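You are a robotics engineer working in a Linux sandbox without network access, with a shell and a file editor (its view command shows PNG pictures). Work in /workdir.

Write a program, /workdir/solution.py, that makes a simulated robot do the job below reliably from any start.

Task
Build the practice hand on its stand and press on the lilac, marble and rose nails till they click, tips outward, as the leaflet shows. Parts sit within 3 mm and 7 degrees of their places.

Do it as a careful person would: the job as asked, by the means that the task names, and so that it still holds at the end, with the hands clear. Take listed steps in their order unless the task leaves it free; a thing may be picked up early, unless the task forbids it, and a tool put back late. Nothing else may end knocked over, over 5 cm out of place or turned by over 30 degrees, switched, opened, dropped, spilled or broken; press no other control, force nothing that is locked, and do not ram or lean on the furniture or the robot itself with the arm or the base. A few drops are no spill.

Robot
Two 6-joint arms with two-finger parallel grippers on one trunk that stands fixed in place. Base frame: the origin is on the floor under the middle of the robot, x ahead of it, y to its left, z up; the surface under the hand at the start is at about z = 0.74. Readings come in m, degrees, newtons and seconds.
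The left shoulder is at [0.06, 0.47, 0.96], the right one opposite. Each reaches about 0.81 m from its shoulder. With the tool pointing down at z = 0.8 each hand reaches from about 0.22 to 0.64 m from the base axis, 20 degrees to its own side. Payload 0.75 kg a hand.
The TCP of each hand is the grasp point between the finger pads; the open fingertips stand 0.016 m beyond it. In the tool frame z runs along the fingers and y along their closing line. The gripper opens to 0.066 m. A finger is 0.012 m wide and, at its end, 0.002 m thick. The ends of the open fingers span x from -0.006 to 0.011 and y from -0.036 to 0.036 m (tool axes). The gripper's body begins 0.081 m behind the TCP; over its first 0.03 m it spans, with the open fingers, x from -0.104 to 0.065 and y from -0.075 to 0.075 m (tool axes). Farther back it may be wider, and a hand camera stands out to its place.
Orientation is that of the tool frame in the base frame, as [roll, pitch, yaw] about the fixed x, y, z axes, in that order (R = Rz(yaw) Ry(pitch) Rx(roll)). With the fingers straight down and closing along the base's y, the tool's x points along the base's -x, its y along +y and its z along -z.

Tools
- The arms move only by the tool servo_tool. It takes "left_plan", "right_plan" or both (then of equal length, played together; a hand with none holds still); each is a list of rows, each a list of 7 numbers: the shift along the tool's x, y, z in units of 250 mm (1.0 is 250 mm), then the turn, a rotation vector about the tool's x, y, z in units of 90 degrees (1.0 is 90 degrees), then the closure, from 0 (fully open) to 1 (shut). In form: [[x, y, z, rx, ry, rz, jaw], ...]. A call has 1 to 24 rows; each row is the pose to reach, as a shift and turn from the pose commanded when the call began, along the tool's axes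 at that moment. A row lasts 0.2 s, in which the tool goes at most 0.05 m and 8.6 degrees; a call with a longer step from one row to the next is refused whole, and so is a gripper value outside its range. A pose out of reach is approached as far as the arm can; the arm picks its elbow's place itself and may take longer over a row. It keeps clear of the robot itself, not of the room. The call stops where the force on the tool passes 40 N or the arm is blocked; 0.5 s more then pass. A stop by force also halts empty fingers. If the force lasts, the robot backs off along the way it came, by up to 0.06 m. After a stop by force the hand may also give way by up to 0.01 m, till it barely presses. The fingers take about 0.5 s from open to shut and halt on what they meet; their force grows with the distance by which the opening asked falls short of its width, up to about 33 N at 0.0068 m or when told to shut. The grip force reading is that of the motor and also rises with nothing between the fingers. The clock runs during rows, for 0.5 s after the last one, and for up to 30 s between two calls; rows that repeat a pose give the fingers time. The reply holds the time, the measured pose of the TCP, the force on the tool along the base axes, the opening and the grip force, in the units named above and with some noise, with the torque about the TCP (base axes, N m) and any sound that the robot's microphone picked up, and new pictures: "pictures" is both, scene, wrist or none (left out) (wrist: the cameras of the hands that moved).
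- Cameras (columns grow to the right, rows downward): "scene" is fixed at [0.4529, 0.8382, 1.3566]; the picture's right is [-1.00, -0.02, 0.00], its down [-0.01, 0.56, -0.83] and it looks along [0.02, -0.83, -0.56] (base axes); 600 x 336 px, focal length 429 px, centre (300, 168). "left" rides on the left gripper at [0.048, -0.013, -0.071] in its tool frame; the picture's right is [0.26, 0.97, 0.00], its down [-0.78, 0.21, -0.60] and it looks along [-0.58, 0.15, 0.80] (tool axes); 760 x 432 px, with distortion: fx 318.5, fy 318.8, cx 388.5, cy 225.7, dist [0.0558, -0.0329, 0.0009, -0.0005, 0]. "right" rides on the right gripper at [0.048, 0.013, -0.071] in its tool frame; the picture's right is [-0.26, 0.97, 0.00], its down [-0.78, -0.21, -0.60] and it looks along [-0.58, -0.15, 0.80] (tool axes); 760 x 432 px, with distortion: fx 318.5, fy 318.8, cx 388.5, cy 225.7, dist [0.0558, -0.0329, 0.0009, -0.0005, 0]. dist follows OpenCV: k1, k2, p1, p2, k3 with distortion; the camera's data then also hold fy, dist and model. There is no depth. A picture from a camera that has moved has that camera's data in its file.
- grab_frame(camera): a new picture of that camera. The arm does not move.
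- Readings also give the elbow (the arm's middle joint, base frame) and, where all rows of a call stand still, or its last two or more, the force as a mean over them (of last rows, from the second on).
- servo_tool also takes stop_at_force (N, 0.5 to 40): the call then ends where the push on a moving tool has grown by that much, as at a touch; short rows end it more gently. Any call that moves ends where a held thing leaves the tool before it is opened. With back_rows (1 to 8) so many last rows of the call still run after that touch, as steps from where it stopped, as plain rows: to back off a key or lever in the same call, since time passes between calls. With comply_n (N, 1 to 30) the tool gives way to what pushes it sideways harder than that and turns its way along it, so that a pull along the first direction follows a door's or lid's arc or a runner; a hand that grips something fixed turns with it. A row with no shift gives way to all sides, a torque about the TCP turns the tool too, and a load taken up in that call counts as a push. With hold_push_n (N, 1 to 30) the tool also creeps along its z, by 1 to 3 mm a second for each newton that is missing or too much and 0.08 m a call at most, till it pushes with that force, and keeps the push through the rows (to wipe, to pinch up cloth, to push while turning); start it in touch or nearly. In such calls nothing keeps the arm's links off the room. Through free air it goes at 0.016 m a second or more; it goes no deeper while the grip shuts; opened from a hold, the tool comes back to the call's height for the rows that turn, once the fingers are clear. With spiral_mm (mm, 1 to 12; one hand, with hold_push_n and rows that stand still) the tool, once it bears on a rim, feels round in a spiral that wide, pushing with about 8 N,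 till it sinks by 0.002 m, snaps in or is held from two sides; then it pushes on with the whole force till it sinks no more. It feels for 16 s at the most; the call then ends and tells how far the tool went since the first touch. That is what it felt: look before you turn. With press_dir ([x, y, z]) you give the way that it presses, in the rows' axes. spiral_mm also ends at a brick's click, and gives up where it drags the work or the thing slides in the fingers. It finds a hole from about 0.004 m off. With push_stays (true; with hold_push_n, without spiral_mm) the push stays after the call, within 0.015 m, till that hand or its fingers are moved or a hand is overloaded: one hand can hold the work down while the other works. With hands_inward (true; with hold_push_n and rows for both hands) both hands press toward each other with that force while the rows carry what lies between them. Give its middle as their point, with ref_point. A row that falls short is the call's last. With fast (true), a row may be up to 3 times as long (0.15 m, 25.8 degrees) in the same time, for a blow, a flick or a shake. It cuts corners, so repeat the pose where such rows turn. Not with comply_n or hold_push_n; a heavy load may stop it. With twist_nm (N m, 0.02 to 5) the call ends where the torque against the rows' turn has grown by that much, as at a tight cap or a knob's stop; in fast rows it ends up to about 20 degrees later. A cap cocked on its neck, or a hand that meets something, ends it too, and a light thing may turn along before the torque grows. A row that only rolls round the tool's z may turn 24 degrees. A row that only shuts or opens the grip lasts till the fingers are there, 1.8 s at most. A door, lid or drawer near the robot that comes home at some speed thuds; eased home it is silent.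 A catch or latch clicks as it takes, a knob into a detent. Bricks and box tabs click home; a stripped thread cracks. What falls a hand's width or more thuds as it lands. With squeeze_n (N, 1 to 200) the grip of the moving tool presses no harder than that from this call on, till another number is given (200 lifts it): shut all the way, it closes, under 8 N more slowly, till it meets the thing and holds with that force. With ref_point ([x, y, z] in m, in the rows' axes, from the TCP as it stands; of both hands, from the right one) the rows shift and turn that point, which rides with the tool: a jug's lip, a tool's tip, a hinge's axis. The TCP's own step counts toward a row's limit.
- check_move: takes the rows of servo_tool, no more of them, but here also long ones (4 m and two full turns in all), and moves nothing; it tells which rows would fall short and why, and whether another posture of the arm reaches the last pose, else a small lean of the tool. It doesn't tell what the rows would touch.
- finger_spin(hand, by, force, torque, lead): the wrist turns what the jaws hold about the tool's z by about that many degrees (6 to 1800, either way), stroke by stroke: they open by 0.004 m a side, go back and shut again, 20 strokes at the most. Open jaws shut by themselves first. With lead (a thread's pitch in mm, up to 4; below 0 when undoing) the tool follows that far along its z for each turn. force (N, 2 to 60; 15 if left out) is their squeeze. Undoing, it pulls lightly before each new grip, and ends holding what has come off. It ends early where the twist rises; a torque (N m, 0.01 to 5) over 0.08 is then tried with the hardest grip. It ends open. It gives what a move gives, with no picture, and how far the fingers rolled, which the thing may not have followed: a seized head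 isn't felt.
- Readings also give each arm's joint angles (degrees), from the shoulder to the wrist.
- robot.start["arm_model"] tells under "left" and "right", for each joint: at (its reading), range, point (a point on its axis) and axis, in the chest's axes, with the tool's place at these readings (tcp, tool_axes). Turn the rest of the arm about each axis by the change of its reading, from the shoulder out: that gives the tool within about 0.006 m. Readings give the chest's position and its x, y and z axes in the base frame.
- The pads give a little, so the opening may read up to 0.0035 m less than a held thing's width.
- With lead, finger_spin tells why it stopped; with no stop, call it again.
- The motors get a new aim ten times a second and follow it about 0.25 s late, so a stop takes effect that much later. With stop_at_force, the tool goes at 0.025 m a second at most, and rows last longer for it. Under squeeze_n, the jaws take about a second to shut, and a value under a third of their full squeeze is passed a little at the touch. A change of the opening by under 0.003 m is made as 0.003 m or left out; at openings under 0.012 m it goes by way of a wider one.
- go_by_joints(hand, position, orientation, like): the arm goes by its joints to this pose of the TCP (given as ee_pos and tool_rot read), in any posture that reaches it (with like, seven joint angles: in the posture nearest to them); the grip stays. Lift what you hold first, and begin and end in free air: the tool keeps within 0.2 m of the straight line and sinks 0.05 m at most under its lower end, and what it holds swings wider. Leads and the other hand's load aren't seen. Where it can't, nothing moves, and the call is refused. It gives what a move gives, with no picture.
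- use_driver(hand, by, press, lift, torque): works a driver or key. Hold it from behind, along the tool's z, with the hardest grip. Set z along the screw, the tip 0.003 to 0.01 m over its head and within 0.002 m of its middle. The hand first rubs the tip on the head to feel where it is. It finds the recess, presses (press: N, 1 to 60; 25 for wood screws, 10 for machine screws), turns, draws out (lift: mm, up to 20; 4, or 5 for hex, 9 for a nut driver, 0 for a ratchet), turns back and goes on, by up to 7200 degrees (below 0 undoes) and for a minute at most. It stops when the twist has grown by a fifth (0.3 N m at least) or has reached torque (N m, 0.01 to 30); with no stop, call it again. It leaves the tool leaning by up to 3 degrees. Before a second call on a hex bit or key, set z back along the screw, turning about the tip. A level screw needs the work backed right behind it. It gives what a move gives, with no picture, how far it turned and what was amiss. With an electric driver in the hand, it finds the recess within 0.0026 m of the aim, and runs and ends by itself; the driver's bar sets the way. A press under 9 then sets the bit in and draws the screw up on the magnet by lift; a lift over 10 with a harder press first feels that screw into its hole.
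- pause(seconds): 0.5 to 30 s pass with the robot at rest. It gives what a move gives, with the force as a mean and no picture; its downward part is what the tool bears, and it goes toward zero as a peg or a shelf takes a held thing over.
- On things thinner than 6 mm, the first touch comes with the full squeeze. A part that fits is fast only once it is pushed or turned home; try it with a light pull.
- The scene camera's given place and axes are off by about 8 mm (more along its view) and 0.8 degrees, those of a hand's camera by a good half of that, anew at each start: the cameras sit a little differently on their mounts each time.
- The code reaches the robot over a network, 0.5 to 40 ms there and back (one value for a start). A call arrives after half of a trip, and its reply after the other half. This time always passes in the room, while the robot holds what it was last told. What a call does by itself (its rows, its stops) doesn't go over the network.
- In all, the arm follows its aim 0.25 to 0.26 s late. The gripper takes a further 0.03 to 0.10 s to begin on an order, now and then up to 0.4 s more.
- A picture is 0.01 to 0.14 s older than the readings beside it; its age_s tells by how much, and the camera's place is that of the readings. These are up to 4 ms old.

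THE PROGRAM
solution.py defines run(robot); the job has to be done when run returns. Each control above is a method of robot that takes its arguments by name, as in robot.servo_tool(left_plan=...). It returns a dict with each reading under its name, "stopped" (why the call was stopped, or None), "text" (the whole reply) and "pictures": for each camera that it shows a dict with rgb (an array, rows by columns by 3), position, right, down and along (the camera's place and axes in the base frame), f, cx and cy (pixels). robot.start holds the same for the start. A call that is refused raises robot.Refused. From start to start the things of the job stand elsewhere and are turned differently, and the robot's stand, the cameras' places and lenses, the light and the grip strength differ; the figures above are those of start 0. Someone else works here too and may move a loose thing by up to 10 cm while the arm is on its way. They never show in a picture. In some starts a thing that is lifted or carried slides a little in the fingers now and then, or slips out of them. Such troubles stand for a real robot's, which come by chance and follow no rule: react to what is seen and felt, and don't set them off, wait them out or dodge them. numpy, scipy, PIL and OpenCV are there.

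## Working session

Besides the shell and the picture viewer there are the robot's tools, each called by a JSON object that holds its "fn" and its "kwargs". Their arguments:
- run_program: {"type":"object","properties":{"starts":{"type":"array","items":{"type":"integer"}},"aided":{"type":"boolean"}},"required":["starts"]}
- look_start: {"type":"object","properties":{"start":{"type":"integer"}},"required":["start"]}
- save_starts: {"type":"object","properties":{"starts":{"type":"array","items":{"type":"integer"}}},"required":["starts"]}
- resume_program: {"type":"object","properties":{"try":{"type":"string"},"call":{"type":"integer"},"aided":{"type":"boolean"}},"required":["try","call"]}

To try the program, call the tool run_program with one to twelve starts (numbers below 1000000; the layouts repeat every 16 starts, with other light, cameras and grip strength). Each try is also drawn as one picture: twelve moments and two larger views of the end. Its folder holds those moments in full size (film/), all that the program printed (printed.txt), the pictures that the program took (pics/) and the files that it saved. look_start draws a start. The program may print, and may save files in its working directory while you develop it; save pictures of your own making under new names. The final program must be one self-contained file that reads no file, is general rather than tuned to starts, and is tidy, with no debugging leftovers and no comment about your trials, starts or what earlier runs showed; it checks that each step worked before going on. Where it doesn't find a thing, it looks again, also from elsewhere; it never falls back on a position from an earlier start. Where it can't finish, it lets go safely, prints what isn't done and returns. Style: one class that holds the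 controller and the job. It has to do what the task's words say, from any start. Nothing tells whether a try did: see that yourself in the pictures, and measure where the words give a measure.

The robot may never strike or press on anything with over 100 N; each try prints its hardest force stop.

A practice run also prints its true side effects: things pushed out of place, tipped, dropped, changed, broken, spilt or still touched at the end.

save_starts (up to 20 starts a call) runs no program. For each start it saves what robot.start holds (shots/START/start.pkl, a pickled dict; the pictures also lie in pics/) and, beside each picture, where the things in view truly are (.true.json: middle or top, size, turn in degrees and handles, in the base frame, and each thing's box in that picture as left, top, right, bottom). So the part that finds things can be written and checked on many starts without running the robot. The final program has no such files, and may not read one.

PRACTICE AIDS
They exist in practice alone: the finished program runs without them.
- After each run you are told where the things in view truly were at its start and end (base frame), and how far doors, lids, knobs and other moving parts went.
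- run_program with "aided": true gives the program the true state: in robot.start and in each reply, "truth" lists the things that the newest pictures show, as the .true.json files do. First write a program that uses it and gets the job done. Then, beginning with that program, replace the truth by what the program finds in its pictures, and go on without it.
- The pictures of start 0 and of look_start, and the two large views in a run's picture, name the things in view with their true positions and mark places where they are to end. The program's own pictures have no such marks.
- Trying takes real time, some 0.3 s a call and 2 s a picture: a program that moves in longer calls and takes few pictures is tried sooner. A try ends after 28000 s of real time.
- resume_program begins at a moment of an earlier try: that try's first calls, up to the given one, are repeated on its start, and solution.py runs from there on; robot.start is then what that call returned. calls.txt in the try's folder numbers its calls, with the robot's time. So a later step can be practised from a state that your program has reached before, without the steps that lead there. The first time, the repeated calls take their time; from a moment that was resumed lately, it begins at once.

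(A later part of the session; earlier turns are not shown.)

```bash
cd /workdir && cat src/e_see.py
```

```text
    # ------------------------------------------------------------ knowing where things are
    # One Kalman filter holds the errors of both arms and cameras and the pose of each thing in its parent's frame.

    def forget_play(self, arm, kept):
        """The local part of an arm's error changes as the arm moves."""
        slots = arm.slots[15:21]
        arm.errors[15:21] *= kept
        self.doubt[slots] *= kept
        self.doubt[:, slots] *= kept
        self.doubt[slots, slots] += (1 - kept ** 2) * WOBBLE ** 2

    def trace(self, item):
        """Pose of an arm's tool or of a thing, and how the filter's state twists it."""
        A = np.zeros((6, len(self.doubt)))
        if item is None:
            return np.eye(4), A
        if item is self.left or item is self.right:
            A[:, item.slots] = self.error_basis(*self.chain(item, item.q))
            return self.tool(item), A
        if item.T is None:
            raise Setback(f'the {item.kind.name} is lost from sight')
        T, A = self.trace(item.parent)
        A = adjoint(inv(item.T)) @ A
        A[:, item.slots] += np.eye(6)
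        return T @ item.T, A

    def where(self, thing):
        return self.trace(thing)[0]

    def middle(self, thing):
        return apply(self.where(thing), thing.kind.body.centre)

    def trace_camera(self, arm):
        T, A = self.trace(arm)
        mount = arm.mount @ from_twist(arm.errors[21:])
        A = adjoint(inv(mount)) @ A
        A[:, arm.slots[21:]] += np.eye(6)
        return T @ mount, A

    def correct(self, A, H, pull, noise):
        """Takes in evidence (information H, pull) about the twists A @ state, which also have their own noise."""
        gain = self.doubt @ A.T @ inv(np.eye(len(H)) + H @ (A @ self.doubt @ A.T + noise))
        step = gain @ pull
        self.doubt -= gain @ H @ A @ self.doubt
        self.doubt = (self.doubt + self.doubt.T) / 2
        for arm in self.arms:
            arm.errors += step[arm.slots]
        for thing in self.known():
            thing.T = thing.T @ from_twist(step[thing.slots])

    def family(self, parent):
        """All things that move with a thing or an arm, or with None all those on the table."""
        children = [thing for thing in self.things if thing.T is not None and thing.parent is parent]
        return [member for child in children for member in (child, *self.family(child))]

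    def known(self):
        return self.family(None) + self.family(self.left) + self.family(self.right)

    def lose(self, thing):
        thing.last = self.middle(thing)
        thing.T = thing.parent = None

    def loosen(self, thing, deviations, frame=None):
        """Allows for the thing having been moved, about its middle or about a frame given in its own."""
        about = adjoint(pose(thing.kind.body.centre) if frame is None else frame)
        self.doubt[np.ix_(thing.slots, thing.slots)] += about * deviations ** 2 @ about.T

    def declare(self, thing, T, deviations, parent=None, frame=None):
        """Starts afresh on where a thing is."""
        thing.T, thing.parent = T, parent
        self.doubt[thing.slots] = self.doubt[:, thing.slots] = 0
        self.loosen(thing, deviations, frame)

    def hand_over(self, thing, parent):
        """From now on the thing moves with this parent."""
        (T, A), (base, B) = self.trace(thing), self.trace(parent)
        thing.T, thing.parent = inv(base) @ T, parent
        change = np.eye(len(self.doubt))
        change[thing.slots] = A - adjoint(inv(thing.T)) @ B
        self.doubt = change @ self.doubt @ change.T

    def rest(self, thing):
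        """If a thing seems to lie flat on the table, a board, the stand or a post, takes that as exact."""
        T, A = self.trace(thing)
        A = (np.kron(np.eye(2), T[:3, :3]) @ A)[2:5]
        noise = np.diag([0.25 * MM, 0.5 * DEG, 0.5 * DEG]) ** 2
        doubt = A @ self.doubt @ A.T + noise
        tilt = np.cross(T[:3, 2], (0, 0, 1))[:2]
        heights = list(thing.kind.lies)
        if self.stand.T is not None and self.room(pose((*self.middle(thing)[:2], TABLE))[None, :3, 3], [(STAND.body, self.stand.T)]) < 10:
            heights.append(heights[1] + 10)
        gaps = [np.r_[TABLE + height * MM - T[2, 3], tilt] for height in heights]
        odds = np.array([gap @ solve(doubt, gap) for gap in gaps])
        if T[2, 2] > 0.9 and odds.min() < 25 and np.sum(odds < max(odds.min() + 6, odds.min() ** 2 / 3)) == 1:
            self.correct(A, inv(noise), solve(noise, gaps[odds.argmin()]), 0)

    # ------------------------------------------------------------ seeing

    def snap(self, arm):
        reply = self.send(arm, [arm.aim], pictures='wrist')
        return self.view_of(arm, reply['pictures'].get(arm.name) or self.robot.grab_frame(camera=arm.name)['pictures'][arm.name])

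    def view_of(self, arm, picture):
        arm.tint = arm.tint or camera_tint(picture['rgb'])
        view = develop(picture, arm.tint)
        view.arm, view.q, view.width = arm, arm.q, arm.width
        return view

    def jaws_in(self, camera, shapes, arms):
        return [(shapes[side], inv(camera) @ self.tool(arm) @ shift(y=side * arm.width / 2))
                for arm in arms for side in (1, -1)]

    def scene(self, camera, things):
        """The jaws and these things in a camera's frame."""
        return self.jaws_in(camera, JAW_COVERS, self.arms) + [(thing.kind.body, inv(camera) @ self.where(thing)) for thing in things]

    def calibrate_camera(self, view):
        """Finds how the camera sits on its hand from the outline of the jaws."""
        arm = view.arm
        camera, camera_A = self.trace_camera(arm)
        tool, tool_A = self.trace(arm)
        jaws = self.jaws_in(camera, JAWS, [arm])
        A = np.vstack([adjoint(inv(T)) @ (adjoint(inv(camera) @ tool) @ tool_A - camera_A) for _, T in jaws])
        noise = np.diag(np.tile(spread(0.05, 0.05), 2) ** 2)
        fit = align(view, jaws, [], A @ self.doubt @ A.T + noise)
        if fit.hits.min() > 0.5:
            self.correct(A, fit.H, fit.pull, noise)

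    def match(self, view, things, widely=False):
        """Fits things to a picture, from where they are believed to be."""
        camera, camera_A = self.trace_camera(view.arm)
        traced = [self.trace(thing) for thing in things]
        bodies = [(thing.kind.body, inv(camera) @ T) for thing, (T, _) in zip(things, traced)]
        A = np.vstack([own - adjoint(inv(T)) @ camera_A for (_, own), (_, T) in zip(traced, bodies)])
        noise = np.diag(np.tile(MODEL_SPREAD, len(things)) ** 2)
        others = [thing for thing in self.known() if not any(thing is one for one in things)]
        fit = align(view, bodies, self.scene(camera, others), A @ self.doubt @ A.T + noise, widely)
        fit.evidence, fit.widely = (A, fit.H, fit.pull, noise), widely
        return fit

    def observe(self, view):
        """Refines all that is known by a picture; notes for each thing whether it was there (None: not in view)."""
        camera = self.trace_camera(view.arm)[0]
        scene = self.scene(camera, self.known())
        in_view = []
        for thing, (body, T) in zip(self.known(), scene[4:]):
            thing.seen = None
            if len(outline(view, body, T, scene).J) >= 15:
                in_view.append(thing)
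        things = in_view
        while things:
            fit = self.match(view, things)
            if fit.score < 0.7:
                wide = self.match(view, things, True)
                fit = wide if wide.score > fit.score + 0.05 else fit
            for thing, hit, rim in zip(things, fit.hits, fit.rims):
                thing.hit, thing.shown, thing.seen = hit, rim.shown, bool(hit > 0.4)
                thing.best_hit = max(thing.best_hit, hit * (rim.shown > 0.8))
            if all(thing.seen for thing in things):
                self.correct(*fit.evidence)
                break
            things = [thing for thing in things if thing.seen]
        for thing in in_view:
            if thing.hit < 0.55 and thing.shown > 0.25 and not any(arm.load is thing for arm in self.arms):
                self.follow_nudge(view, thing)
        for thing in in_view:
            if thing.T is not None and thing.parent is None and thing is not self.stand and not self.family(thing):
                if not thing.seen and thing.shown > 0.6 or self.is_double(thing):
                    self.lose(thing)

    def follow_nudge(self, view, thing):
        """Tries whether a thing that fits its picture badly has been pushed a little."""
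        before = self.doubt.copy()
        self.loosen(thing, spread((2.5, 2.5, 0.3), (0.3, 0.3, 3)))
        fit = self.match(view, [thing], True)
        if fit.hits[0] > max(thing.hit + 0.12, 0.55):
            self.correct(*fit.evidence)
            thing.hit, thing.seen = fit.hits[0], True
        else:
            self.doubt = before

    def is_double(self, thing):
        """Whether a thing is believed to lie where a like thing, which fits better, is."""
        middles = apply(self.where(thing), thing.kind.body.middles)
        return any(other is not thing and other.kind.group == thing.kind.group and other.seen and other.hit >= thing.hit
                   and distance_to(other.kind.body, apply(inv(self.where(other)), middles)) < -MM for other in self.known())

    def look(self, arm):
        view = self.snap(arm)
        if arm.load:
            self.follow_load(view)
        self.observe(view)
        self.discover(view)
        return view

    def try_pose(self, view, thing, kind, T, deviations, parent=None, frame=None):
        """How well a picture bears out that a thing is of this kind and at about this pose; changes nothing."""
        kept = thing.kind, thing.T, thing.parent, self.doubt.copy()
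        thing.kind = kind
        self.declare(thing, T, deviations, parent, frame)
        fit = max((self.match(view, [thing, *self.family(thing)], widely) for widely in {False, kind is STAND}), key=SCORE)
        rim = fit.rims[0]
        score = np.mean([hit for hit, own in zip(fit.hits, fit.rims) if len(own.J) > 15]) if len(rim.J) > 15 else 0
        if kind is STAND and score and len(fit.rims) == 1:
            marks = rim.tone == GREY
            found = nearest_edge(*find_edges(view, rim, 4), np.zeros(len(marks)), 2.0)[1][marks]
            score = min(score, 0.2 + found.sum() / max(len(found), 20))
        middle = apply(self.where(thing) @ from_twist(fit.twists[0]), kind.body.centre)
        thing.kind, thing.T, thing.parent, self.doubt = kept
        return Bag(score=score, shown=rim.shown, T=T, fitted=T @ from_twist(fit.twists[0]), kind=kind, middle=middle,
                   view=view, widely=fit.widely)

    def try_instead(self, view, thing, hit, poses, play, frame=None):
        """Takes the best of some other poses for a thing if a picture clearly prefers it."""
        best = max((self.try_pose(view, thing, thing.kind, T, play, thing.parent, frame) for T in poses), key=SCORE)
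        if best.score > max(hit + 0.08, 0.58):
            self.declare(thing, best.fitted, play / 2, thing.parent, frame)
            thing.hit, thing.seen = best.score, True

    def follow_load(self, view):
        """Allows for a held thing having slid or swung between the pads."""
        thing = view.arm.load
        pads, play = inv(thing.T) @ TIP, spread((3, 0.4, 3), (1, 6, 1))
        self.loosen(thing, play / (6 if thing.kind.group == 'nail' else 3), pads)
        hit = self.match(view, [thing]).hits[0]
        if hit < max(thing.hit - 0.06, 0.45):
            slides = [shift(x=x) @ TIP @ spin('y', swing) @ inv(TIP) for x, swing in product((0, 7, -7), (0, 15, -15))]
            self.try_instead(view, thing, hit, [slide @ thing.T for slide in slides], play, pads)

    def look_at_seat(self, arm, step):
        """Looks at a part that has been let go on its seat, where a nail may have swung round."""
        view, thing = self.look(arm), step.thing
        if step.kind.group == 'nail' and thing.seen is not None and thing.hit < 0.62:
            turns = [thing.T @ spin('z', yaw) for yaw in range(-80, 81, 20)]
            self.try_instead(view, thing, thing.hit, turns, spread((3, 3, 1), (3, 3, 8)))

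    def discover(self, view):
        """Looks in a picture for things that have not been found; like things compete for each place."""
        for group in GROUPS:
            members = [thing for thing in self.things if thing.kind.group == group]
            spare = next((thing for thing in members if thing.T is None), None)
            if spare is None or self.leaflet is None and spare is not self.stand:
                continue
            camera = self.trace_camera(view.arm)[0]
            scene = self.scene(camera, [thing for thing in self.known() if thing is not self.stand])
            trials = []
            for kind in kinds_like(spare.kind):
                for T in candidates(view, camera, scene, kind, len(members) + 1, self.leaflet):
                    variants = [np.eye(4)] + (kind.variants if group != 'finger' else [])
                    *others, best = sorted((self.try_pose(view, spare, kind, T @ variant, kind.doubt) for variant in variants), key=SCORE)
                    if kind is not STAND or best.score > others[-1].score + 0.1:
                        trials.append(best)
            taken = [self.middle(thing) for thing in self.known() if thing.kind.group == group]
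            for trial in sorted(trials, key=SCORE, reverse=True):
                sight = (trial.middle - camera[:3, 3]) / norm(trial.middle - camera[:3, 3])
                if trial.score > 0.5 and all(norm(np.cross(sight, other - trial.middle)) > 0.014 for other in taken):
                    taken.append(trial.middle)
                    if trial.shown > (0.9 if len(members) > 1 else 0.4):
                        self.adopt(trial)

    def adopt(self, trial):
        """Gives a place to a lost thing of the kind seen there, or to one that has fitted its own place worse."""
        loose = [thing for thing in self.things if thing.kind is trial.kind and thing.parent is None]
        thing = min(loose, key=lambda thing: -1 if thing.T is None else thing.best_hit, default=None)
        if thing and (thing.T is None or thing.best_hit < trial.score - 0.06):
            self.declare(thing, trial.T, thing.kind.doubt)
            self.correct(*self.match(trial.view, [thing, *self.family(thing)], trial.widely).evidence)
            thing.seen, thing.hit, thing.best_hit, thing.shown = True, trial.score, trial.score, trial.shown
            if thing is self.stand and self.leaflet is None:
                self.leaflet = thing.T[:2, 3] + (0.12, 0.03)

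    def map_table(self, views):
        """Finds the table's front edge and the boards on it."""
        grid = 0.003
        xs, ys = np.arange(0.14, 0.66, grid), np.arange(-0.42, 0.48, grid)
        floor = np.stack(np.broadcast_arrays(xs[:, None], ys, TABLE + 0.002), -1)
        votes = 0
        for view in views:
            mount = view.arm.mount @ from_twist(view.arm.errors[21:])
            camera = self.true_chain(view.arm, view.q)[0] @ mount
            jaws = [(JAW_COVERS[side], inv(mount) @ shift(y=side * view.width / 2)) for side in (1, -1)]
            votes = votes + floor_votes(view, camera, jaws + [(body, inv(camera) @ T) for body, T in self.obstacles()], floor)
        ends = votes[0].sum(1) * (xs < 0.42)
        self.table_edge = xs[ends >= 0.6 * ends.max()].max()
        patches = cv2.morphologyEx(np.uint8((votes[1] > 0) & (xs[:, None] > self.table_edge)), cv2.MORPH_OPEN, np.ones((3, 3)))
        for contour in cv2.findContours(patches, cv2.RETR_EXTERNAL, cv2.CHAIN_APPROX_SIMPLE)[0]:
            corners = (cv2.boxPoints(cv2.minAreaRect(contour))[:, ::-1] * grid + (xs[0], ys[0])) / MM
            if cv2.contourArea(contour) * grid ** 2 > 0.005:
                self.fixtures.append((shape((prism(corners, TABLE / MM, TABLE / MM + 6), BOARD)), np.eye(4)))
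```

```bash
cd /workdir && cat src/f_plan.py
```

```text
    # ------------------------------------------------------------ planning

    def other(self, arm):
        return self.left if arm is self.right else self.right

    def room(self, points, obstacles):
        """Least distance (mm) of points from the obstacles."""
        least = 0.1
        for body, T in obstacles:
            near = points[norm(points - apply(T, body.centre), axis=1) < body.radius + 0.02]
            if len(near):
                least = min(least, distance_to(body, apply(inv(T), near)))
        return least / MM

    def jaw_room(self, tool, width, obstacles):
        """The room for jaws so wide, which may come down on a board."""
        jaws = apply(tool, jaw_points(width))
        return self.room(jaws, [(body, T) for body, T in obstacles if BOARD not in body.tones or body.centre[2] > jaws[:, 2].min()])

    def obstacles(self, but=None):
        """Body and pose of all known things, but for one and what is on it."""
        ignored = [but, *self.family(but)] if but else []
        return self.fixtures + [(POST_WITH_NAIL if self.on_post(thing) else thing.kind.body, self.where(thing))
                                for thing in self.known() if not any(thing is one for one in ignored)]

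    def stretch(self, arm, wrists):
        """How awkward places of the wrist are to reach."""
        reach = norm(wrists - arm.points[1], axis=-1)
        return np.where((reach > REACH) | (reach < 0.2), np.inf, (np.maximum(reach - 0.54, 0) / 0.02) ** 2)

    def strain(self, arm, tool, width, obstacles, own=(), depth=0):
        """How awkward a tool pose is, with jaws so wide and a command so deep; infinite if out of reach or blocked."""
        stretch = self.stretch(arm, apply(tool, WRIST))
        if np.isinf(stretch):
            return np.inf
        housing, jaw_room = apply(tool, HOUSING), self.jaw_room(tool, width, obstacles)
        housing_room = min(self.room(housing, [*obstacles, *own]), (housing[:, 2].min() - TABLE) / MM - 4)
        q = self.joints_for(arm, tool) if housing_room > 2 and jaw_room > -1.5 else None
        platform_room = -1 if q is None else (apply(above(self.chain(arm, q)[0], -depth), HOUSING)[:, ::2] - PLATFORM).max(1).min() / MM
        if platform_room < 0:
            return np.inf
        into_leaflet = housing[:, 0] - max(0.55 if self.leaflet is None else self.leaflet[0], tool[0, 3] + 0.02) - 0.4 * (housing[:, 2] - TABLE)
        margins = np.minimum(q - arm.limits[:, 0], arm.limits[:, 1] - q) / DEG
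        lacks = np.r_[(20 - housing_room) / 6, 2 - jaw_room, (16 - platform_room) / 6, into_leaflet.max() / 0.01,
                      (20 - margins) / 10, (30 - q[4] / DEG) / 10]
        return stretch + np.sum(np.maximum(lacks, 0) ** 2)

    def strains(self, thing, grips, T):
        """The strain for each arm and grip on a thing at a pose."""
        obstacles, body, width = self.obstacles(thing), thing.kind.body, min(thing.kind.width + 6, 66)
        return np.array([[self.strain(arm, T @ grip.T, width, obstacles, [(body, T)]) for grip in grips] for arm in self.arms])

    def cheapest(self, costs, grips):
        k, g = np.unravel_index(costs.argmin(), costs.shape)
        return Bag(cost=costs[k, g], arm=self.arms[k], grip=grips[g], hold=grips[g].T, put=None, then=None)

    def seat_of(self, step):
        """Where a part belongs, also before what it goes on is there."""
        return (self.where(step.on.thing) if step.on.done else self.seat_of(step.on)) @ step.seat

    def fitting_costs(self, step, thing):
        """For each arm and grip, how awkward it is to fit the part with it."""
        seat, grips = self.seat_of(step), thing.kind.grips
        costs = np.array([np.inf if grip.askew else grip.cost + grip.crowding for grip in grips]) + self.strains(thing, grips, seat)
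        wrists = np.array([apply(seat @ shift(*step.fit.way[0]) @ grip.T, WRIST) for grip in grips])
        return np.where([np.isinf(self.stretch(arm, wrists)) for arm in self.arms], np.inf, costs)

    def taking_costs(self, thing, grips, side=np.eye(4)):
        """For each arm and grip, how awkward it is to take a thing with it; grips that have failed cost more."""
        failures = [[self.shunned[arm.name, id(grip)] for grip in grips] for arm in self.arms]
        return self.strains(thing, grips, self.where(thing) @ side) + 3 * np.array(failures)

    def plan(self, step, thing):
        """The arm and grip to take a part with; put is where the tool sets it down if that grip cannot fit it."""
        T, grips, give = self.where(thing), thing.kind.grips, self.fitting_costs(step, thing)
        again = give + (thing.kind.group == 'nail') * slant_costs(grips)
        if thing.kind.group == 'finger' and T[2, 2] < 0.6:
            return self.plan_turnover(thing, give)
        if thing.kind.group == 'nail' and T[2, 2] < 0:
            return self.plan_flip(thing, again)
        take = self.taking_costs(thing, grips) + self.lies_flat(thing) * slant_costs(grips)
        best = self.cheapest(take + give, grips)
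        if self.engaged(step, thing):
            best.hold = shift(z=2 * (thing.kind.group == 'nail')) @ best.hold
        elif best.cost > RELAY_COST + 3:
            best = min(best, self.plan_relay(thing, (grips, take + [grip.cost for grip in grips]), (grips, again)), key=COST)
        return best

    def plan_turnover(self, thing, give):
        """For a finger that has rolled over: one hand takes it by its root and offers it to the other in the air."""
        T, grips = self.where(thing), thing.kind.grips
        roll = 90 * round(np.arctan2(-T[2, 0], T[2, 2]) / (90 * DEG))
        side = spin('y', -roll)
        take = self.taking_costs(thing, ROOT_GRIPS, side) + [grip.cost for grip in ROOT_GRIPS]
        give = np.minimum(give, 2 * RELAY_COST) + [np.inf if grip.askew or apply(grip.T, TIP[:3, 3])[1] > -0.03 else grip.cost for grip in grips]
        best = Bag(cost=np.inf)
        for (k, arm), x, y, yaw in product(enumerate(self.arms), (0.32, 0.39), (-0.05, 0.05), (60, 90, 120, 240, 270, 300)):
            air, taker = pose((x, y, 0.89)) @ spin('z', yaw) @ spin('y', roll / 2), self.other(arm)
            for first in np.argsort(take[k])[:4]:
                hold = side @ ROOT_GRIPS[first].T
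                if take[k, first] >= best.cost or (air @ hold)[1, 2] * arm.side > 0:
                    continue
                offer = take[k, first] + self.strain(arm, air @ hold, 20, [])
                for second in np.argsort(give[1 - k])[:6]:
                    cost = offer + give[1 - k, second]
                    if cost < best.cost:
                        cost += sum(self.strain(taker, air @ shift(z=mm) @ grips[second].T, width, [(OTHER_HAND, air @ hold)])
                                    for mm, width in ((0, 26), (38, 66)))
                    if cost < best.cost:
                        best = Bag(cost=cost, arm=arm, grip=ROOT_GRIPS[first], hold=hold, put=None, air=air,
                                   then=Bag(arm=taker, grip=grips[second], hold=grips[second].T))
        return best

    def plan_flip(self, thing, give):
        """For a nail on its back: flips it over if it can well be taken for that, or else moves it to where it can."""
        grips, take = thing.kind.grips, self.taking_costs(thing, [FLIP_TAKE], ON_ITS_BACK)
        for margin in (0.03, 0.015) if take.min() < 15 else ():
            plan = self.plan_relay(thing, (FLIP_ENDS, take + [end.cost for end in FLIP_ENDS]), (grips, give), margin)
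            if np.isfinite(plan.cost):
                plan.grip = FLIP_TAKE
                break
        else:
            take = self.taking_costs(thing, grips, ON_ITS_BACK) + [grip.cost for grip in grips] + slant_costs(grips) / 4
            plan = self.plan_relay(thing, (grips, take), ([FLIP_TAKE], np.zeros((2, 1))), 0.02)
        if np.isfinite(plan.cost):
            plan.hold = ON_ITS_BACK @ plan.grip.T
        return plan

    def free_places(self, thing, margin):
        """Poses at which a part would lie on a flat spot with so much empty room around it."""
        grid, body = 0.004, thing.kind.body
        xs, ys = np.arange(self.table_edge + 0.012, self.leaflet[0], grid), np.arange(-0.3, 0.4, grid)
        floor = np.stack(np.broadcast_arrays(xs[:, None], ys, TABLE), -1)
        eye = np.array([0.4, 0, 20.0])
        others = [(own, inv(pose(eye)) @ T) for own, T in self.obstacles(thing)]
        heights = np.maximum((1 - first_met(others, floor.reshape(-1, 3) - eye)[0]) * (eye[2] - TABLE), 0).reshape(floor.shape[:2])
        heights = np.pad(heights, 1, constant_values=1)
        low, high = body.points.min(0) - margin, body.points.max(0) + margin
        footprint = box(np.linspace(low[0], high[0], 12), np.linspace(low[1], high[1], 16), (0,))
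        places = []
        for x, y, yaw in product(xs[::4], ys[::6], range(0, 360, 30)):
            T = pose((x, y, TABLE)) @ spin('z', yaw) @ pose(-body.centre * (1, 1, 0))
            cells = np.clip(np.round((apply(T, footprint)[:, :2] - (xs[0], ys[0])) / grid).astype(int) + 1, 0, np.array(heights.shape) - 1)
            under = heights[cells[:, 0], cells[:, 1]]
            if under.max() < 0.012 and np.ptp(under) < 0.0015:
                places.append(above(T, (under.max() - body.points[:, 2].min()) / MM))
        return np.array(places).reshape(-1, 4, 4)

    def plan_relay(self, thing, first, second, margin=0.012):
        """Finds a place to set a part down with one of the first grips and take it with one of the second.

        Each comes as the grips and their costs for either arm.
        """
        places, obstacles, width = self.free_places(thing, margin), self.obstacles(thing), min(thing.kind.width + 10, 66)
        legs = []
        for grips, costs in first, second:
            wrists = np.einsum('pij,gj->pgi', places[:, :3, :3], [apply(grip.T, WRIST) for grip in grips]) + places[:, None, :3, 3]
            rough = np.stack([self.stretch(arm, wrists) for arm in self.arms], 1) + costs
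            legs.append((rough.reshape(len(places), costs.size), costs, grips))
        best = Bag(cost=np.inf)
        detour = 3 * norm(places[:, :3, 3] - self.where(thing)[:3, 3], axis=1)
        bounds = RELAY_COST + detour + sum(rough.min(1) for rough, _, _ in legs)
        for p in np.argsort(bounds)[:300]:
            if bounds[p] >= best.cost - 1:
                break
            choices = []
            for rough, costs, grips in legs:
                options = [np.unravel_index(i, costs.shape) for i in np.argsort(rough[p])[:4]]
                choices.append(min((costs[k, g] + self.strain(self.arms[k], places[p] @ grips[g].T, width, obstacles), k, g) for k, g in options))
            cost, k, g = choices[0]
            cost += choices[1][0] + detour[p] + RELAY_COST
            if cost < best.cost:
                grip = first[0][g]
                best = Bag(cost=cost, arm=self.arms[k], grip=grip, hold=grip.T, put=places[p] @ grip.T, then=None)
        return best

    def plan_hold(self, arm, finger, busy):
        """A pose in which shut jaws hold the palm down near a finger, clear of the other hand at its poses."""
        palm = self.steps['palm'].thing
        T, obstacles = self.where(palm), self.obstacles(palm) + self.family_shapes(palm) + [(OTHER_HAND, tool) for tool in busy]
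        costs = [hold.cost + norm((hold.T @ TIP - finger.T)[:2, 3]) / 0.015 for hold in PALM_HOLDS]
        bounds = costs + self.stretch(arm, np.array([apply(T @ hold.T, WRIST) for hold in PALM_HOLDS]))
        best = Bag(cost=np.inf)
        for k in np.argsort(bounds):
            if bounds[k] >= best.cost - 1:
                break
            cost = 0
            for mm in (0, 30):
                if cost < best.cost:
                    tool = above(T @ PALM_HOLDS[k].T, mm)
                    cost = max(cost, costs[k] + self.strain(arm, tool, 0, obstacles, [(PALM.body, T)], PRESS_DEPTH))
            if cost < best.cost:
                best = Bag(cost=cost, T=PALM_HOLDS[k].T)
        return best

    def plan_press(self, nail):
        """The arm and the turn of its tool to press a nail with, and where the other hand holds the palm."""
        T, options = self.where(nail), []
        for arm, press in product(self.arms, NAIL_PRESSES):
            tool = self.pressing_pose(nail, T @ press.T)
            change = norm(to_twist(inv(self.tool(arm)) @ tool) / spread(200, 30))
            cost = press.cost + press.crowding + min(change, 2) + 3 * self.shunned[arm.name, id(press)]
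            options.append(Bag(cost=cost + self.strain(arm, tool, 0, self.obstacles(nail.parent), depth=PRESS_DEPTH), arm=arm, press=press, tool=tool))
        best = Bag(cost=np.inf)
        for option in sorted(options, key=COST)[:20]:
            if option.cost + 6 < best.cost:
                option.hold = self.plan_hold(self.other(option.arm), nail.parent, [above(option.tool, mm) for mm in (0, 20)])
                option.cost += option.hold.cost
                best = min(best, option, key=COST)
        return best

    def pressing_pose(self, nail, turn):
        """The pose, turned like this, in which shut jaws touch a nail's top."""
        return pose(apply(self.where(nail), NAIL_TOP) - turn[:3, :3] @ lowest_corner(turn), turn[:3, :3])

    def family_shapes(self, thing):
        return [(member.kind.body, self.where(member)) for member in self.family(thing)]

    def best_stand_shift(self):
        """How far to pull the stand so that the arms reach the work on it, the palm's seat with the arm that can fetch the palm."""
        T, obstacles, palm = self.where(self.stand), self.obstacles(self.stand), self.steps['palm']
        take = self.taking_costs(self.find(PALM)[0], PALM.grips)
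        take = np.minimum(take, np.minimum(take.min(1, keepdims=True), RELAY_COST) + RELAY_COST)
        jobs = [(step, step.kind.grips, take * 2 if step is palm else 0) for step in self.work() if not step.done]
        jobs += [(palm, PALM_HOLDS, np.array(barred)) for barred in ([[0], [np.inf]], [[np.inf], [0]])]
        jobs = [(np.array([apply(self.seat_of(step) @ grip.T, WRIST) for grip in grips]),
                 np.array([np.inf if grip.askew else grip.cost for grip in grips]) + extra) for step, grips, extra in jobs]
        plate = apply(T, box(np.linspace(-90, 90, 19), np.linspace(-100, 100, 21), (3,)) * MM)

        def cost(move):
            effort = sum(min(60, np.min([self.stretch(arm, wrists + move) for arm in self.arms] + costs)) for wrists, costs in jobs)
            overlap = max(0, -min(self.room(plate + move * share, obstacles) for share in (0.3, 0.6, 1)))
            strip = ((plate + move)[:, 0].min() - self.table_edge) / MM
            return effort + 3 * overlap + max(0, -strip) + np.clip(80 - strip, 0, 40) / 2 + (3 + norm(move) / 0.012) * move.any()

        return min((np.array([x, y, 0]) * MM for x in range(0, -181, -15) for y in (0, 10, -10, 20, -20, 35, -35, 50, -50)), key=cost)

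    def vantage(self, arm, target, distance, yaw):
        """A pose from which the camera looks down at the target, at about this heading, or None."""
        best = np.inf, None
        for turn, pitch in product((0, 25, -25, 50, -50), (-20, -5, 10, 25)):
            T = self.aim_camera(arm, spin('z', yaw + turn) @ spin('y', -pitch) @ DOWN, target, distance)
            cost = (turn / 40) ** 2 + ((pitch + 15) / 25) ** 2
            if cost < best[0]:
                best = min(best, (cost + self.strain(arm, T, 66, []), T), key=lambda option: option[0])
        return best[1]

    def low_vantage(self, thing):
        """The arm and a pose from which its camera sees a thing closely and from low down."""
        options = []
        for arm, yaw, lean in product(self.arms, range(0, 360, 30), (42, 30, 18)):
            T = self.aim_camera(arm, spin('z', yaw) @ spin('y', -lean) @ DOWN, self.middle(thing), 0.12)
            T = above(T, max(0, TABLE + 0.025 - apply(T, jaw_points(66))[:, 2].min()) / MM)
            options.append(Bag(cost=self.strain(arm, T, 66, self.obstacles()) + (42 - lean) / 3, arm=arm, tool=T))
        return min(options, key=COST)

    def aim_camera(self, arm, turn, target, distance):
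        """The pose with this turn from which the camera shows the target clear of the jaws."""
        sight = np.array([-0.42, 0.1 * arm.side, 0.9])
        return pose(target - turn[:3, :3] @ (sight / norm(sight) * distance + arm.mount[:3, 3]), turn[:3, :3])
```

```bash
cd /workdir && cat src/g_handle.py
```

```text
    # ------------------------------------------------------------ handling

    def travel(self, arm, goal):
        """Takes the hand and its load to a pose, no higher over the things on the way than is safe."""
        start, ends = self.tool(arm), (arm.q, self.joints_for(arm, goal))
        if ends[1] is None:
            raise Setback('out of reach')
        points = np.vstack([HOUSING, jaw_points(arm.width)[::3]])
        if arm.load:
            points = np.vstack([points, apply(arm.load.T, arm.load.kind.body.points)])
        obstacles = self.obstacles(arm.load)
        way = [start] + [self.true_chain(arm, q)[0] for q in self.straight(arm, *ends, 12)]
        lowest = np.array([apply(T, points)[:, 2].min() for T in way])
        for height in TABLE + np.arange(30, 130, 10) * MM:
            raised = [above(T, max(height - low, 0) / MM) for T, low in zip(way, lowest)]
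            if all(self.room(apply(T, points), obstacles) > 12 for T in raised):
                break
        path = [arm.q]
        for T in [*raised[:-1:3], raised[-1], goal]:
            q = self.joints_for(arm, T, path[-1])
            if q is not None and np.abs(q - path[-1]).max() > 0.05 * DEG:
                path += self.straight(arm, path[-1], q, 30)
        self.drive(arm, path[1:] + [ends[1]])

    def rise(self, arm, mm):
        """Lifts the hand straight up, or draws it back if it cannot reach that."""
        T = self.tool(arm)
        for goal in above(T, mm), above(T, mm / 2) @ shift(z=-mm / 2), T @ shift(z=-mm):
            if self.joints_for(arm, goal, arm.q) is not None:
                return self.move(arm, goal, 8)

    def park(self, arm):
        goal = pose((0.31, 0.36 * arm.side, 0.95)) @ DOWN
        if norm(self.tool(arm)[:3, 3] - goal[:3, 3]) > 0.05:
            self.travel(arm, goal)

    def inspect(self, target, distance, yaw=0, arm=None):
        """Looks down at a place, with the given arm or the nearer one."""
        nearer = self.left if target[1] > 0 else self.right
        for arm in [arm] if arm else (nearer, self.other(nearer)):
            goal = self.vantage(arm, np.array([*target[:2], TABLE + 0.01]), distance, -arm.side * yaw)
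            if goal is not None:
                self.park(self.other(arm))
                if not arm.load:
                    self.set_jaws(arm, 66)
                self.travel(arm, goal)
                return self.look(arm)

    def examine(self, nail):
        """Finds out whether a stray nail lies on its back, by its shading, and how high, which shows only from low down."""
        shades = []
        for yaw in (0, 70, -50):
            view = self.inspect(self.middle(nail), 0.17, yaw)
            if nail.T is None:
                return
            if view and nail.seen:
                shades.append(nail_shading(view, inv(self.trace_camera(view.arm)[0]) @ self.where(nail)))
        side, T = ON_ITS_BACK if min(shades, default=1) < 0.045 else np.eye(4), self.where(nail)
        flat = pose([*T[:2, 3], TABLE]) @ spin('z', np.arctan2(-T[0, 1], T[1, 1]) / DEG) @ side
        if (T[2, 2] < 0) != (flat[2, 2] < 0):
            self.declare(nail, pose(T[:3, 3], flat[:3, :3]), nail.kind.doubt / 2)
        spot, play = self.low_vantage(nail), spread((2, 2, 1.5), (1, 1, 4))
        if np.isfinite(spot.cost) and T[2, 3] < TABLE + 0.03:
            self.park(self.other(spot.arm))
            self.set_jaws(spot.arm, 66)
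            self.travel(spot.arm, spot.tool)
            view = self.snap(spot.arm)
            best = max((self.try_pose(view, nail, nail.kind, above(flat, height), play) for height in range(-2, 23, 4)), key=SCORE)
            if best.score > 0.5:
                self.declare(nail, best.T, play)
                self.observe(view)
        if nail.T is not None:
            nail.last = None

    def opening(self, tool, thing):
        """The widest that the jaws should open around a thing without touching its neighbours."""
        widths = np.minimum(thing.kind.width + np.array([9, 6] if self.lies_flat(thing) else [14, 11, 8, 6]), 66)
        return next((width for width in widths if self.jaw_room(tool, width, self.obstacles(thing)) > 1.5), widths[-1])

    def confirm(self, thing, expected):
        """Makes sure that the last look showed a thing about where it was expected."""
        if thing.T is not None and not thing.seen and thing.shown > 0.25:
            self.lose(thing)
        if thing.T is None or np.any(np.abs(to_twist(inv(expected) @ self.where(thing))) > spread(9, 12)):
            raise Setback(f'the {thing.kind.name} is not where it was')
        if thing.parent is None and thing is not self.stand:
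            self.rest(thing)

    def reach_for(self, thing, plan, aloft):
        """Brings the open jaws around a thing, looking at it twice on the way."""
        arm, expected = plan.arm, self.where(thing)
        up = expected[:3, 2] if aloft else np.array([0, 0, 1])

        def over(mm):
            return pose(up * mm * MM) @ self.where(thing) @ plan.hold

        self.set_jaws(arm, 66)
        hover = self.aim_camera(arm, over(0), self.middle(thing), 0.155 + thing.kind.body.radius / 3)
        self.travel(arm, hover if self.joints_for(arm, hover) is not None else over(50))
        self.loosen(thing, spread((2, 2, 0.5), (1, 1, 3)))
        view = self.look(arm)
        if thing.T is not None and thing.parent is None and thing is not self.stand:
            self.reconsider(view, thing)
        self.confirm(thing, expected)
        height = next((mm for mm in (22, 30, 38) if self.room(apply(over(mm), jaw_points(66)), self.obstacles()) > 6), 46)
        self.move(arm, over(38 if aloft else height), 10)
        self.look(arm)
        self.confirm(thing, expected)
        self.set_jaws(arm, 45 if plan.grip.askew else self.opening(over(0), thing))
        self.settle(arm, over(height - 6), within=(1, 1, 1.5 if aloft else 3))
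        if self.lies_flat(thing):
            # the pads have to rest on the surface to get low enough
            self.move(arm, over(5), 5)
            self.look(arm)
            self.confirm(thing, expected)
            self.settle(arm, over(4), TIP[:3, 3], (0.8, 0.8, 0.8), tries=6)
            self.bear_down(arm, over(0), 7)
            self.relax(arm)
        else:
            self.move(arm, over(2), 5)
            self.settle(arm, over(0), TIP[:3, 3], (0.8, 0.8, 0.7), tries=6)

    def lies_flat(self, thing):
        return thing.kind.group == 'nail' and self.middle(thing)[2] < TABLE + 0.016

    def on_post(self, thing):
        return thing.kind.group == 'nail' and thing.parent is None and 0.016 < self.middle(thing)[2] - TABLE < 0.026

    def grasp(self, thing, plan):
        """Takes hold of a thing on the table or in the other hand."""
        arm, aloft = plan.arm, self.other(plan.arm).load is thing
        if not aloft:
            self.park(self.other(arm))
        self.shunned[arm.name, id(plan.grip)] += 1
        self.reach_for(thing, plan, aloft)
        self.set_jaws(arm, 0)
        if not (arm.width > 8 and (plan.grip.askew or thing is self.stand or abs(arm.width + 1 - thing.kind.width) < 3 + thing.kind.width / 15)):
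            self.set_jaws(arm, arm.width + 25)
            if self.lies_flat(thing):
                self.lose(thing)
            raise Setback(f'the jaws did not close on the {thing.kind.name} as they should')
        self.shunned[arm.name, id(plan.grip)] -= 1
        if self.on_post(thing):
            self.fixtures.append((POST, self.where(thing)))
        self.hand_over(thing, arm)
        arm.load, pads = thing, inv(thing.T) @ TIP
        self.loosen(thing, spread((0.7, 2, 0.7), (4, 1.5, 4)), pads)
        if not plan.grip.askew:
            # the pads centre a part and square it up
            A, noise = np.zeros((3, len(self.doubt))), np.diag([0.6 * MM, 1.5 * DEG, 1.5 * DEG]) ** 2
            A[:, thing.slots] = adjoint(inv(pads))[1::2]
            self.correct(A, inv(noise), solve(noise, to_twist(inv(plan.hold @ TIP) @ pads)[1::2]), 0)

    def draw_out(self, arm):
        """Draws a held nail out sideways from under what would be in the way of lifting it."""
        T, obstacles = self.tool(arm), self.obstacles(arm.load)
        points = apply(T, np.vstack([apply(arm.load.T, arm.load.kind.body.points), jaw_points(arm.width)]))

        def cost(slide):
            way = [shift(*slide / 2, 3)] + [shift(*slide, mm) for mm in range(3, 40, 6)]
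            return norm(slide) / 12 - min(0, *(self.room(apply(at, points), obstacles) for at in way))

        slide = min((mm * spin('z', yaw)[:2, 0] for mm in (0, 8, 16, 24) for yaw in range(0, 360, 30)), key=cost)
        if slide.any():
            self.move(arm, shift(*slide, 2) @ T, 4)

    def pass_over(self, thing, plan):
        """Offers the held part to the other hand; puts it back if that does not take it."""
        giver, taker, origin = plan.arm, plan.then.arm, self.tool(plan.arm)
        try:
            self.rise(giver, 30)
            self.travel(giver, plan.air @ plan.hold)
            self.look(giver)
            self.grasp(thing, plan.then)
        except Setback:
            self.draw_back(taker)
            if giver.load:
                self.put_down(giver, origin)
            raise
        self.release(giver, giver.width + 14)
        self.draw_back(giver)

    def draw_back(self, arm):
        self.move(arm, self.tool(arm) @ shift(z=-45), 8)
        self.park(arm)

    def reconsider(self, view, thing):
        """Tries whether a close picture shows a thing turned otherwise, or another kind of finger."""
        kinds = kinds_like(thing.kind) if thing.kind.group == 'finger' else [thing.kind]
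        own, *rivals = [self.try_pose(view, thing, kind, thing.T @ variant, kind.doubt / 2)
                        for kind in sorted(kinds, key=lambda kind: kind is not thing.kind) for variant in (np.eye(4), *kind.variants)]
        best = max(rivals, key=SCORE)
        if best.score > max(own.score + 0.04, 0.5):
            self.lose(thing)
            self.adopt(best)

    def let_go(self, arm, parent=None, rise=35):
        thing = arm.load
        self.relax(arm)
        width = 66 if thing is self.stand else max(self.opening(self.tool(arm), thing), arm.width + 7)
        self.hand_over(thing, parent)
        self.release(arm, width)
        self.rise(arm, rise)
        self.set_jaws(arm, 66)

    def put_down(self, arm, tool):
        """Sets the held part down with the tool at this pose and finds out how it lies."""
        thing = arm.load
        self.travel(arm, above(tool, 12))
        self.settle(arm, above(tool, 8), within=(3, 3, 1.5), tries=3)
        low = max(0.5, (apply(tool @ thing.T, thing.kind.body.points)[:, 2].min() - apply(tool, jaw_points(arm.width))[:, 2].min()) / MM + PAD_BEYOND_TIP)
        self.move(arm, above(tool, low + 0.5), 4)
        self.settle(arm, above(tool, low), TIP[:3, 3], (3, 3, 1), tries=3)
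        if thing.kind.group == 'nail':
            self.bear_down(arm, tool, 6)
        self.let_go(arm)
        self.lose(thing)
        self.inspect(thing.last, 0.19, 30, arm)

    def set_aside(self, arm, step=None):
        """Puts a part down that cannot be fitted as it is held."""
        thing = arm.load
        take = np.array([[0 if one is arm else np.inf] for one in self.arms])
        give = np.minimum(self.fitting_costs(step, thing), 50) if step else np.zeros((2, len(thing.kind.grips)))
        plan = self.plan_relay(thing, ([Bag(T=inv(thing.T))], take), (thing.kind.grips, give))
        if np.isinf(plan.cost):
            low = apply(self.where(thing), thing.kind.body.points)
            drop = next(mm for mm in range(400) if self.room(low - (0, 0, mm * MM), self.obstacles(thing)) < 3 or low[:, 2].min() - mm * MM < TABLE)
            plan.put = above(self.tool(arm), -drop)
        self.put_down(arm, plan.put)
```

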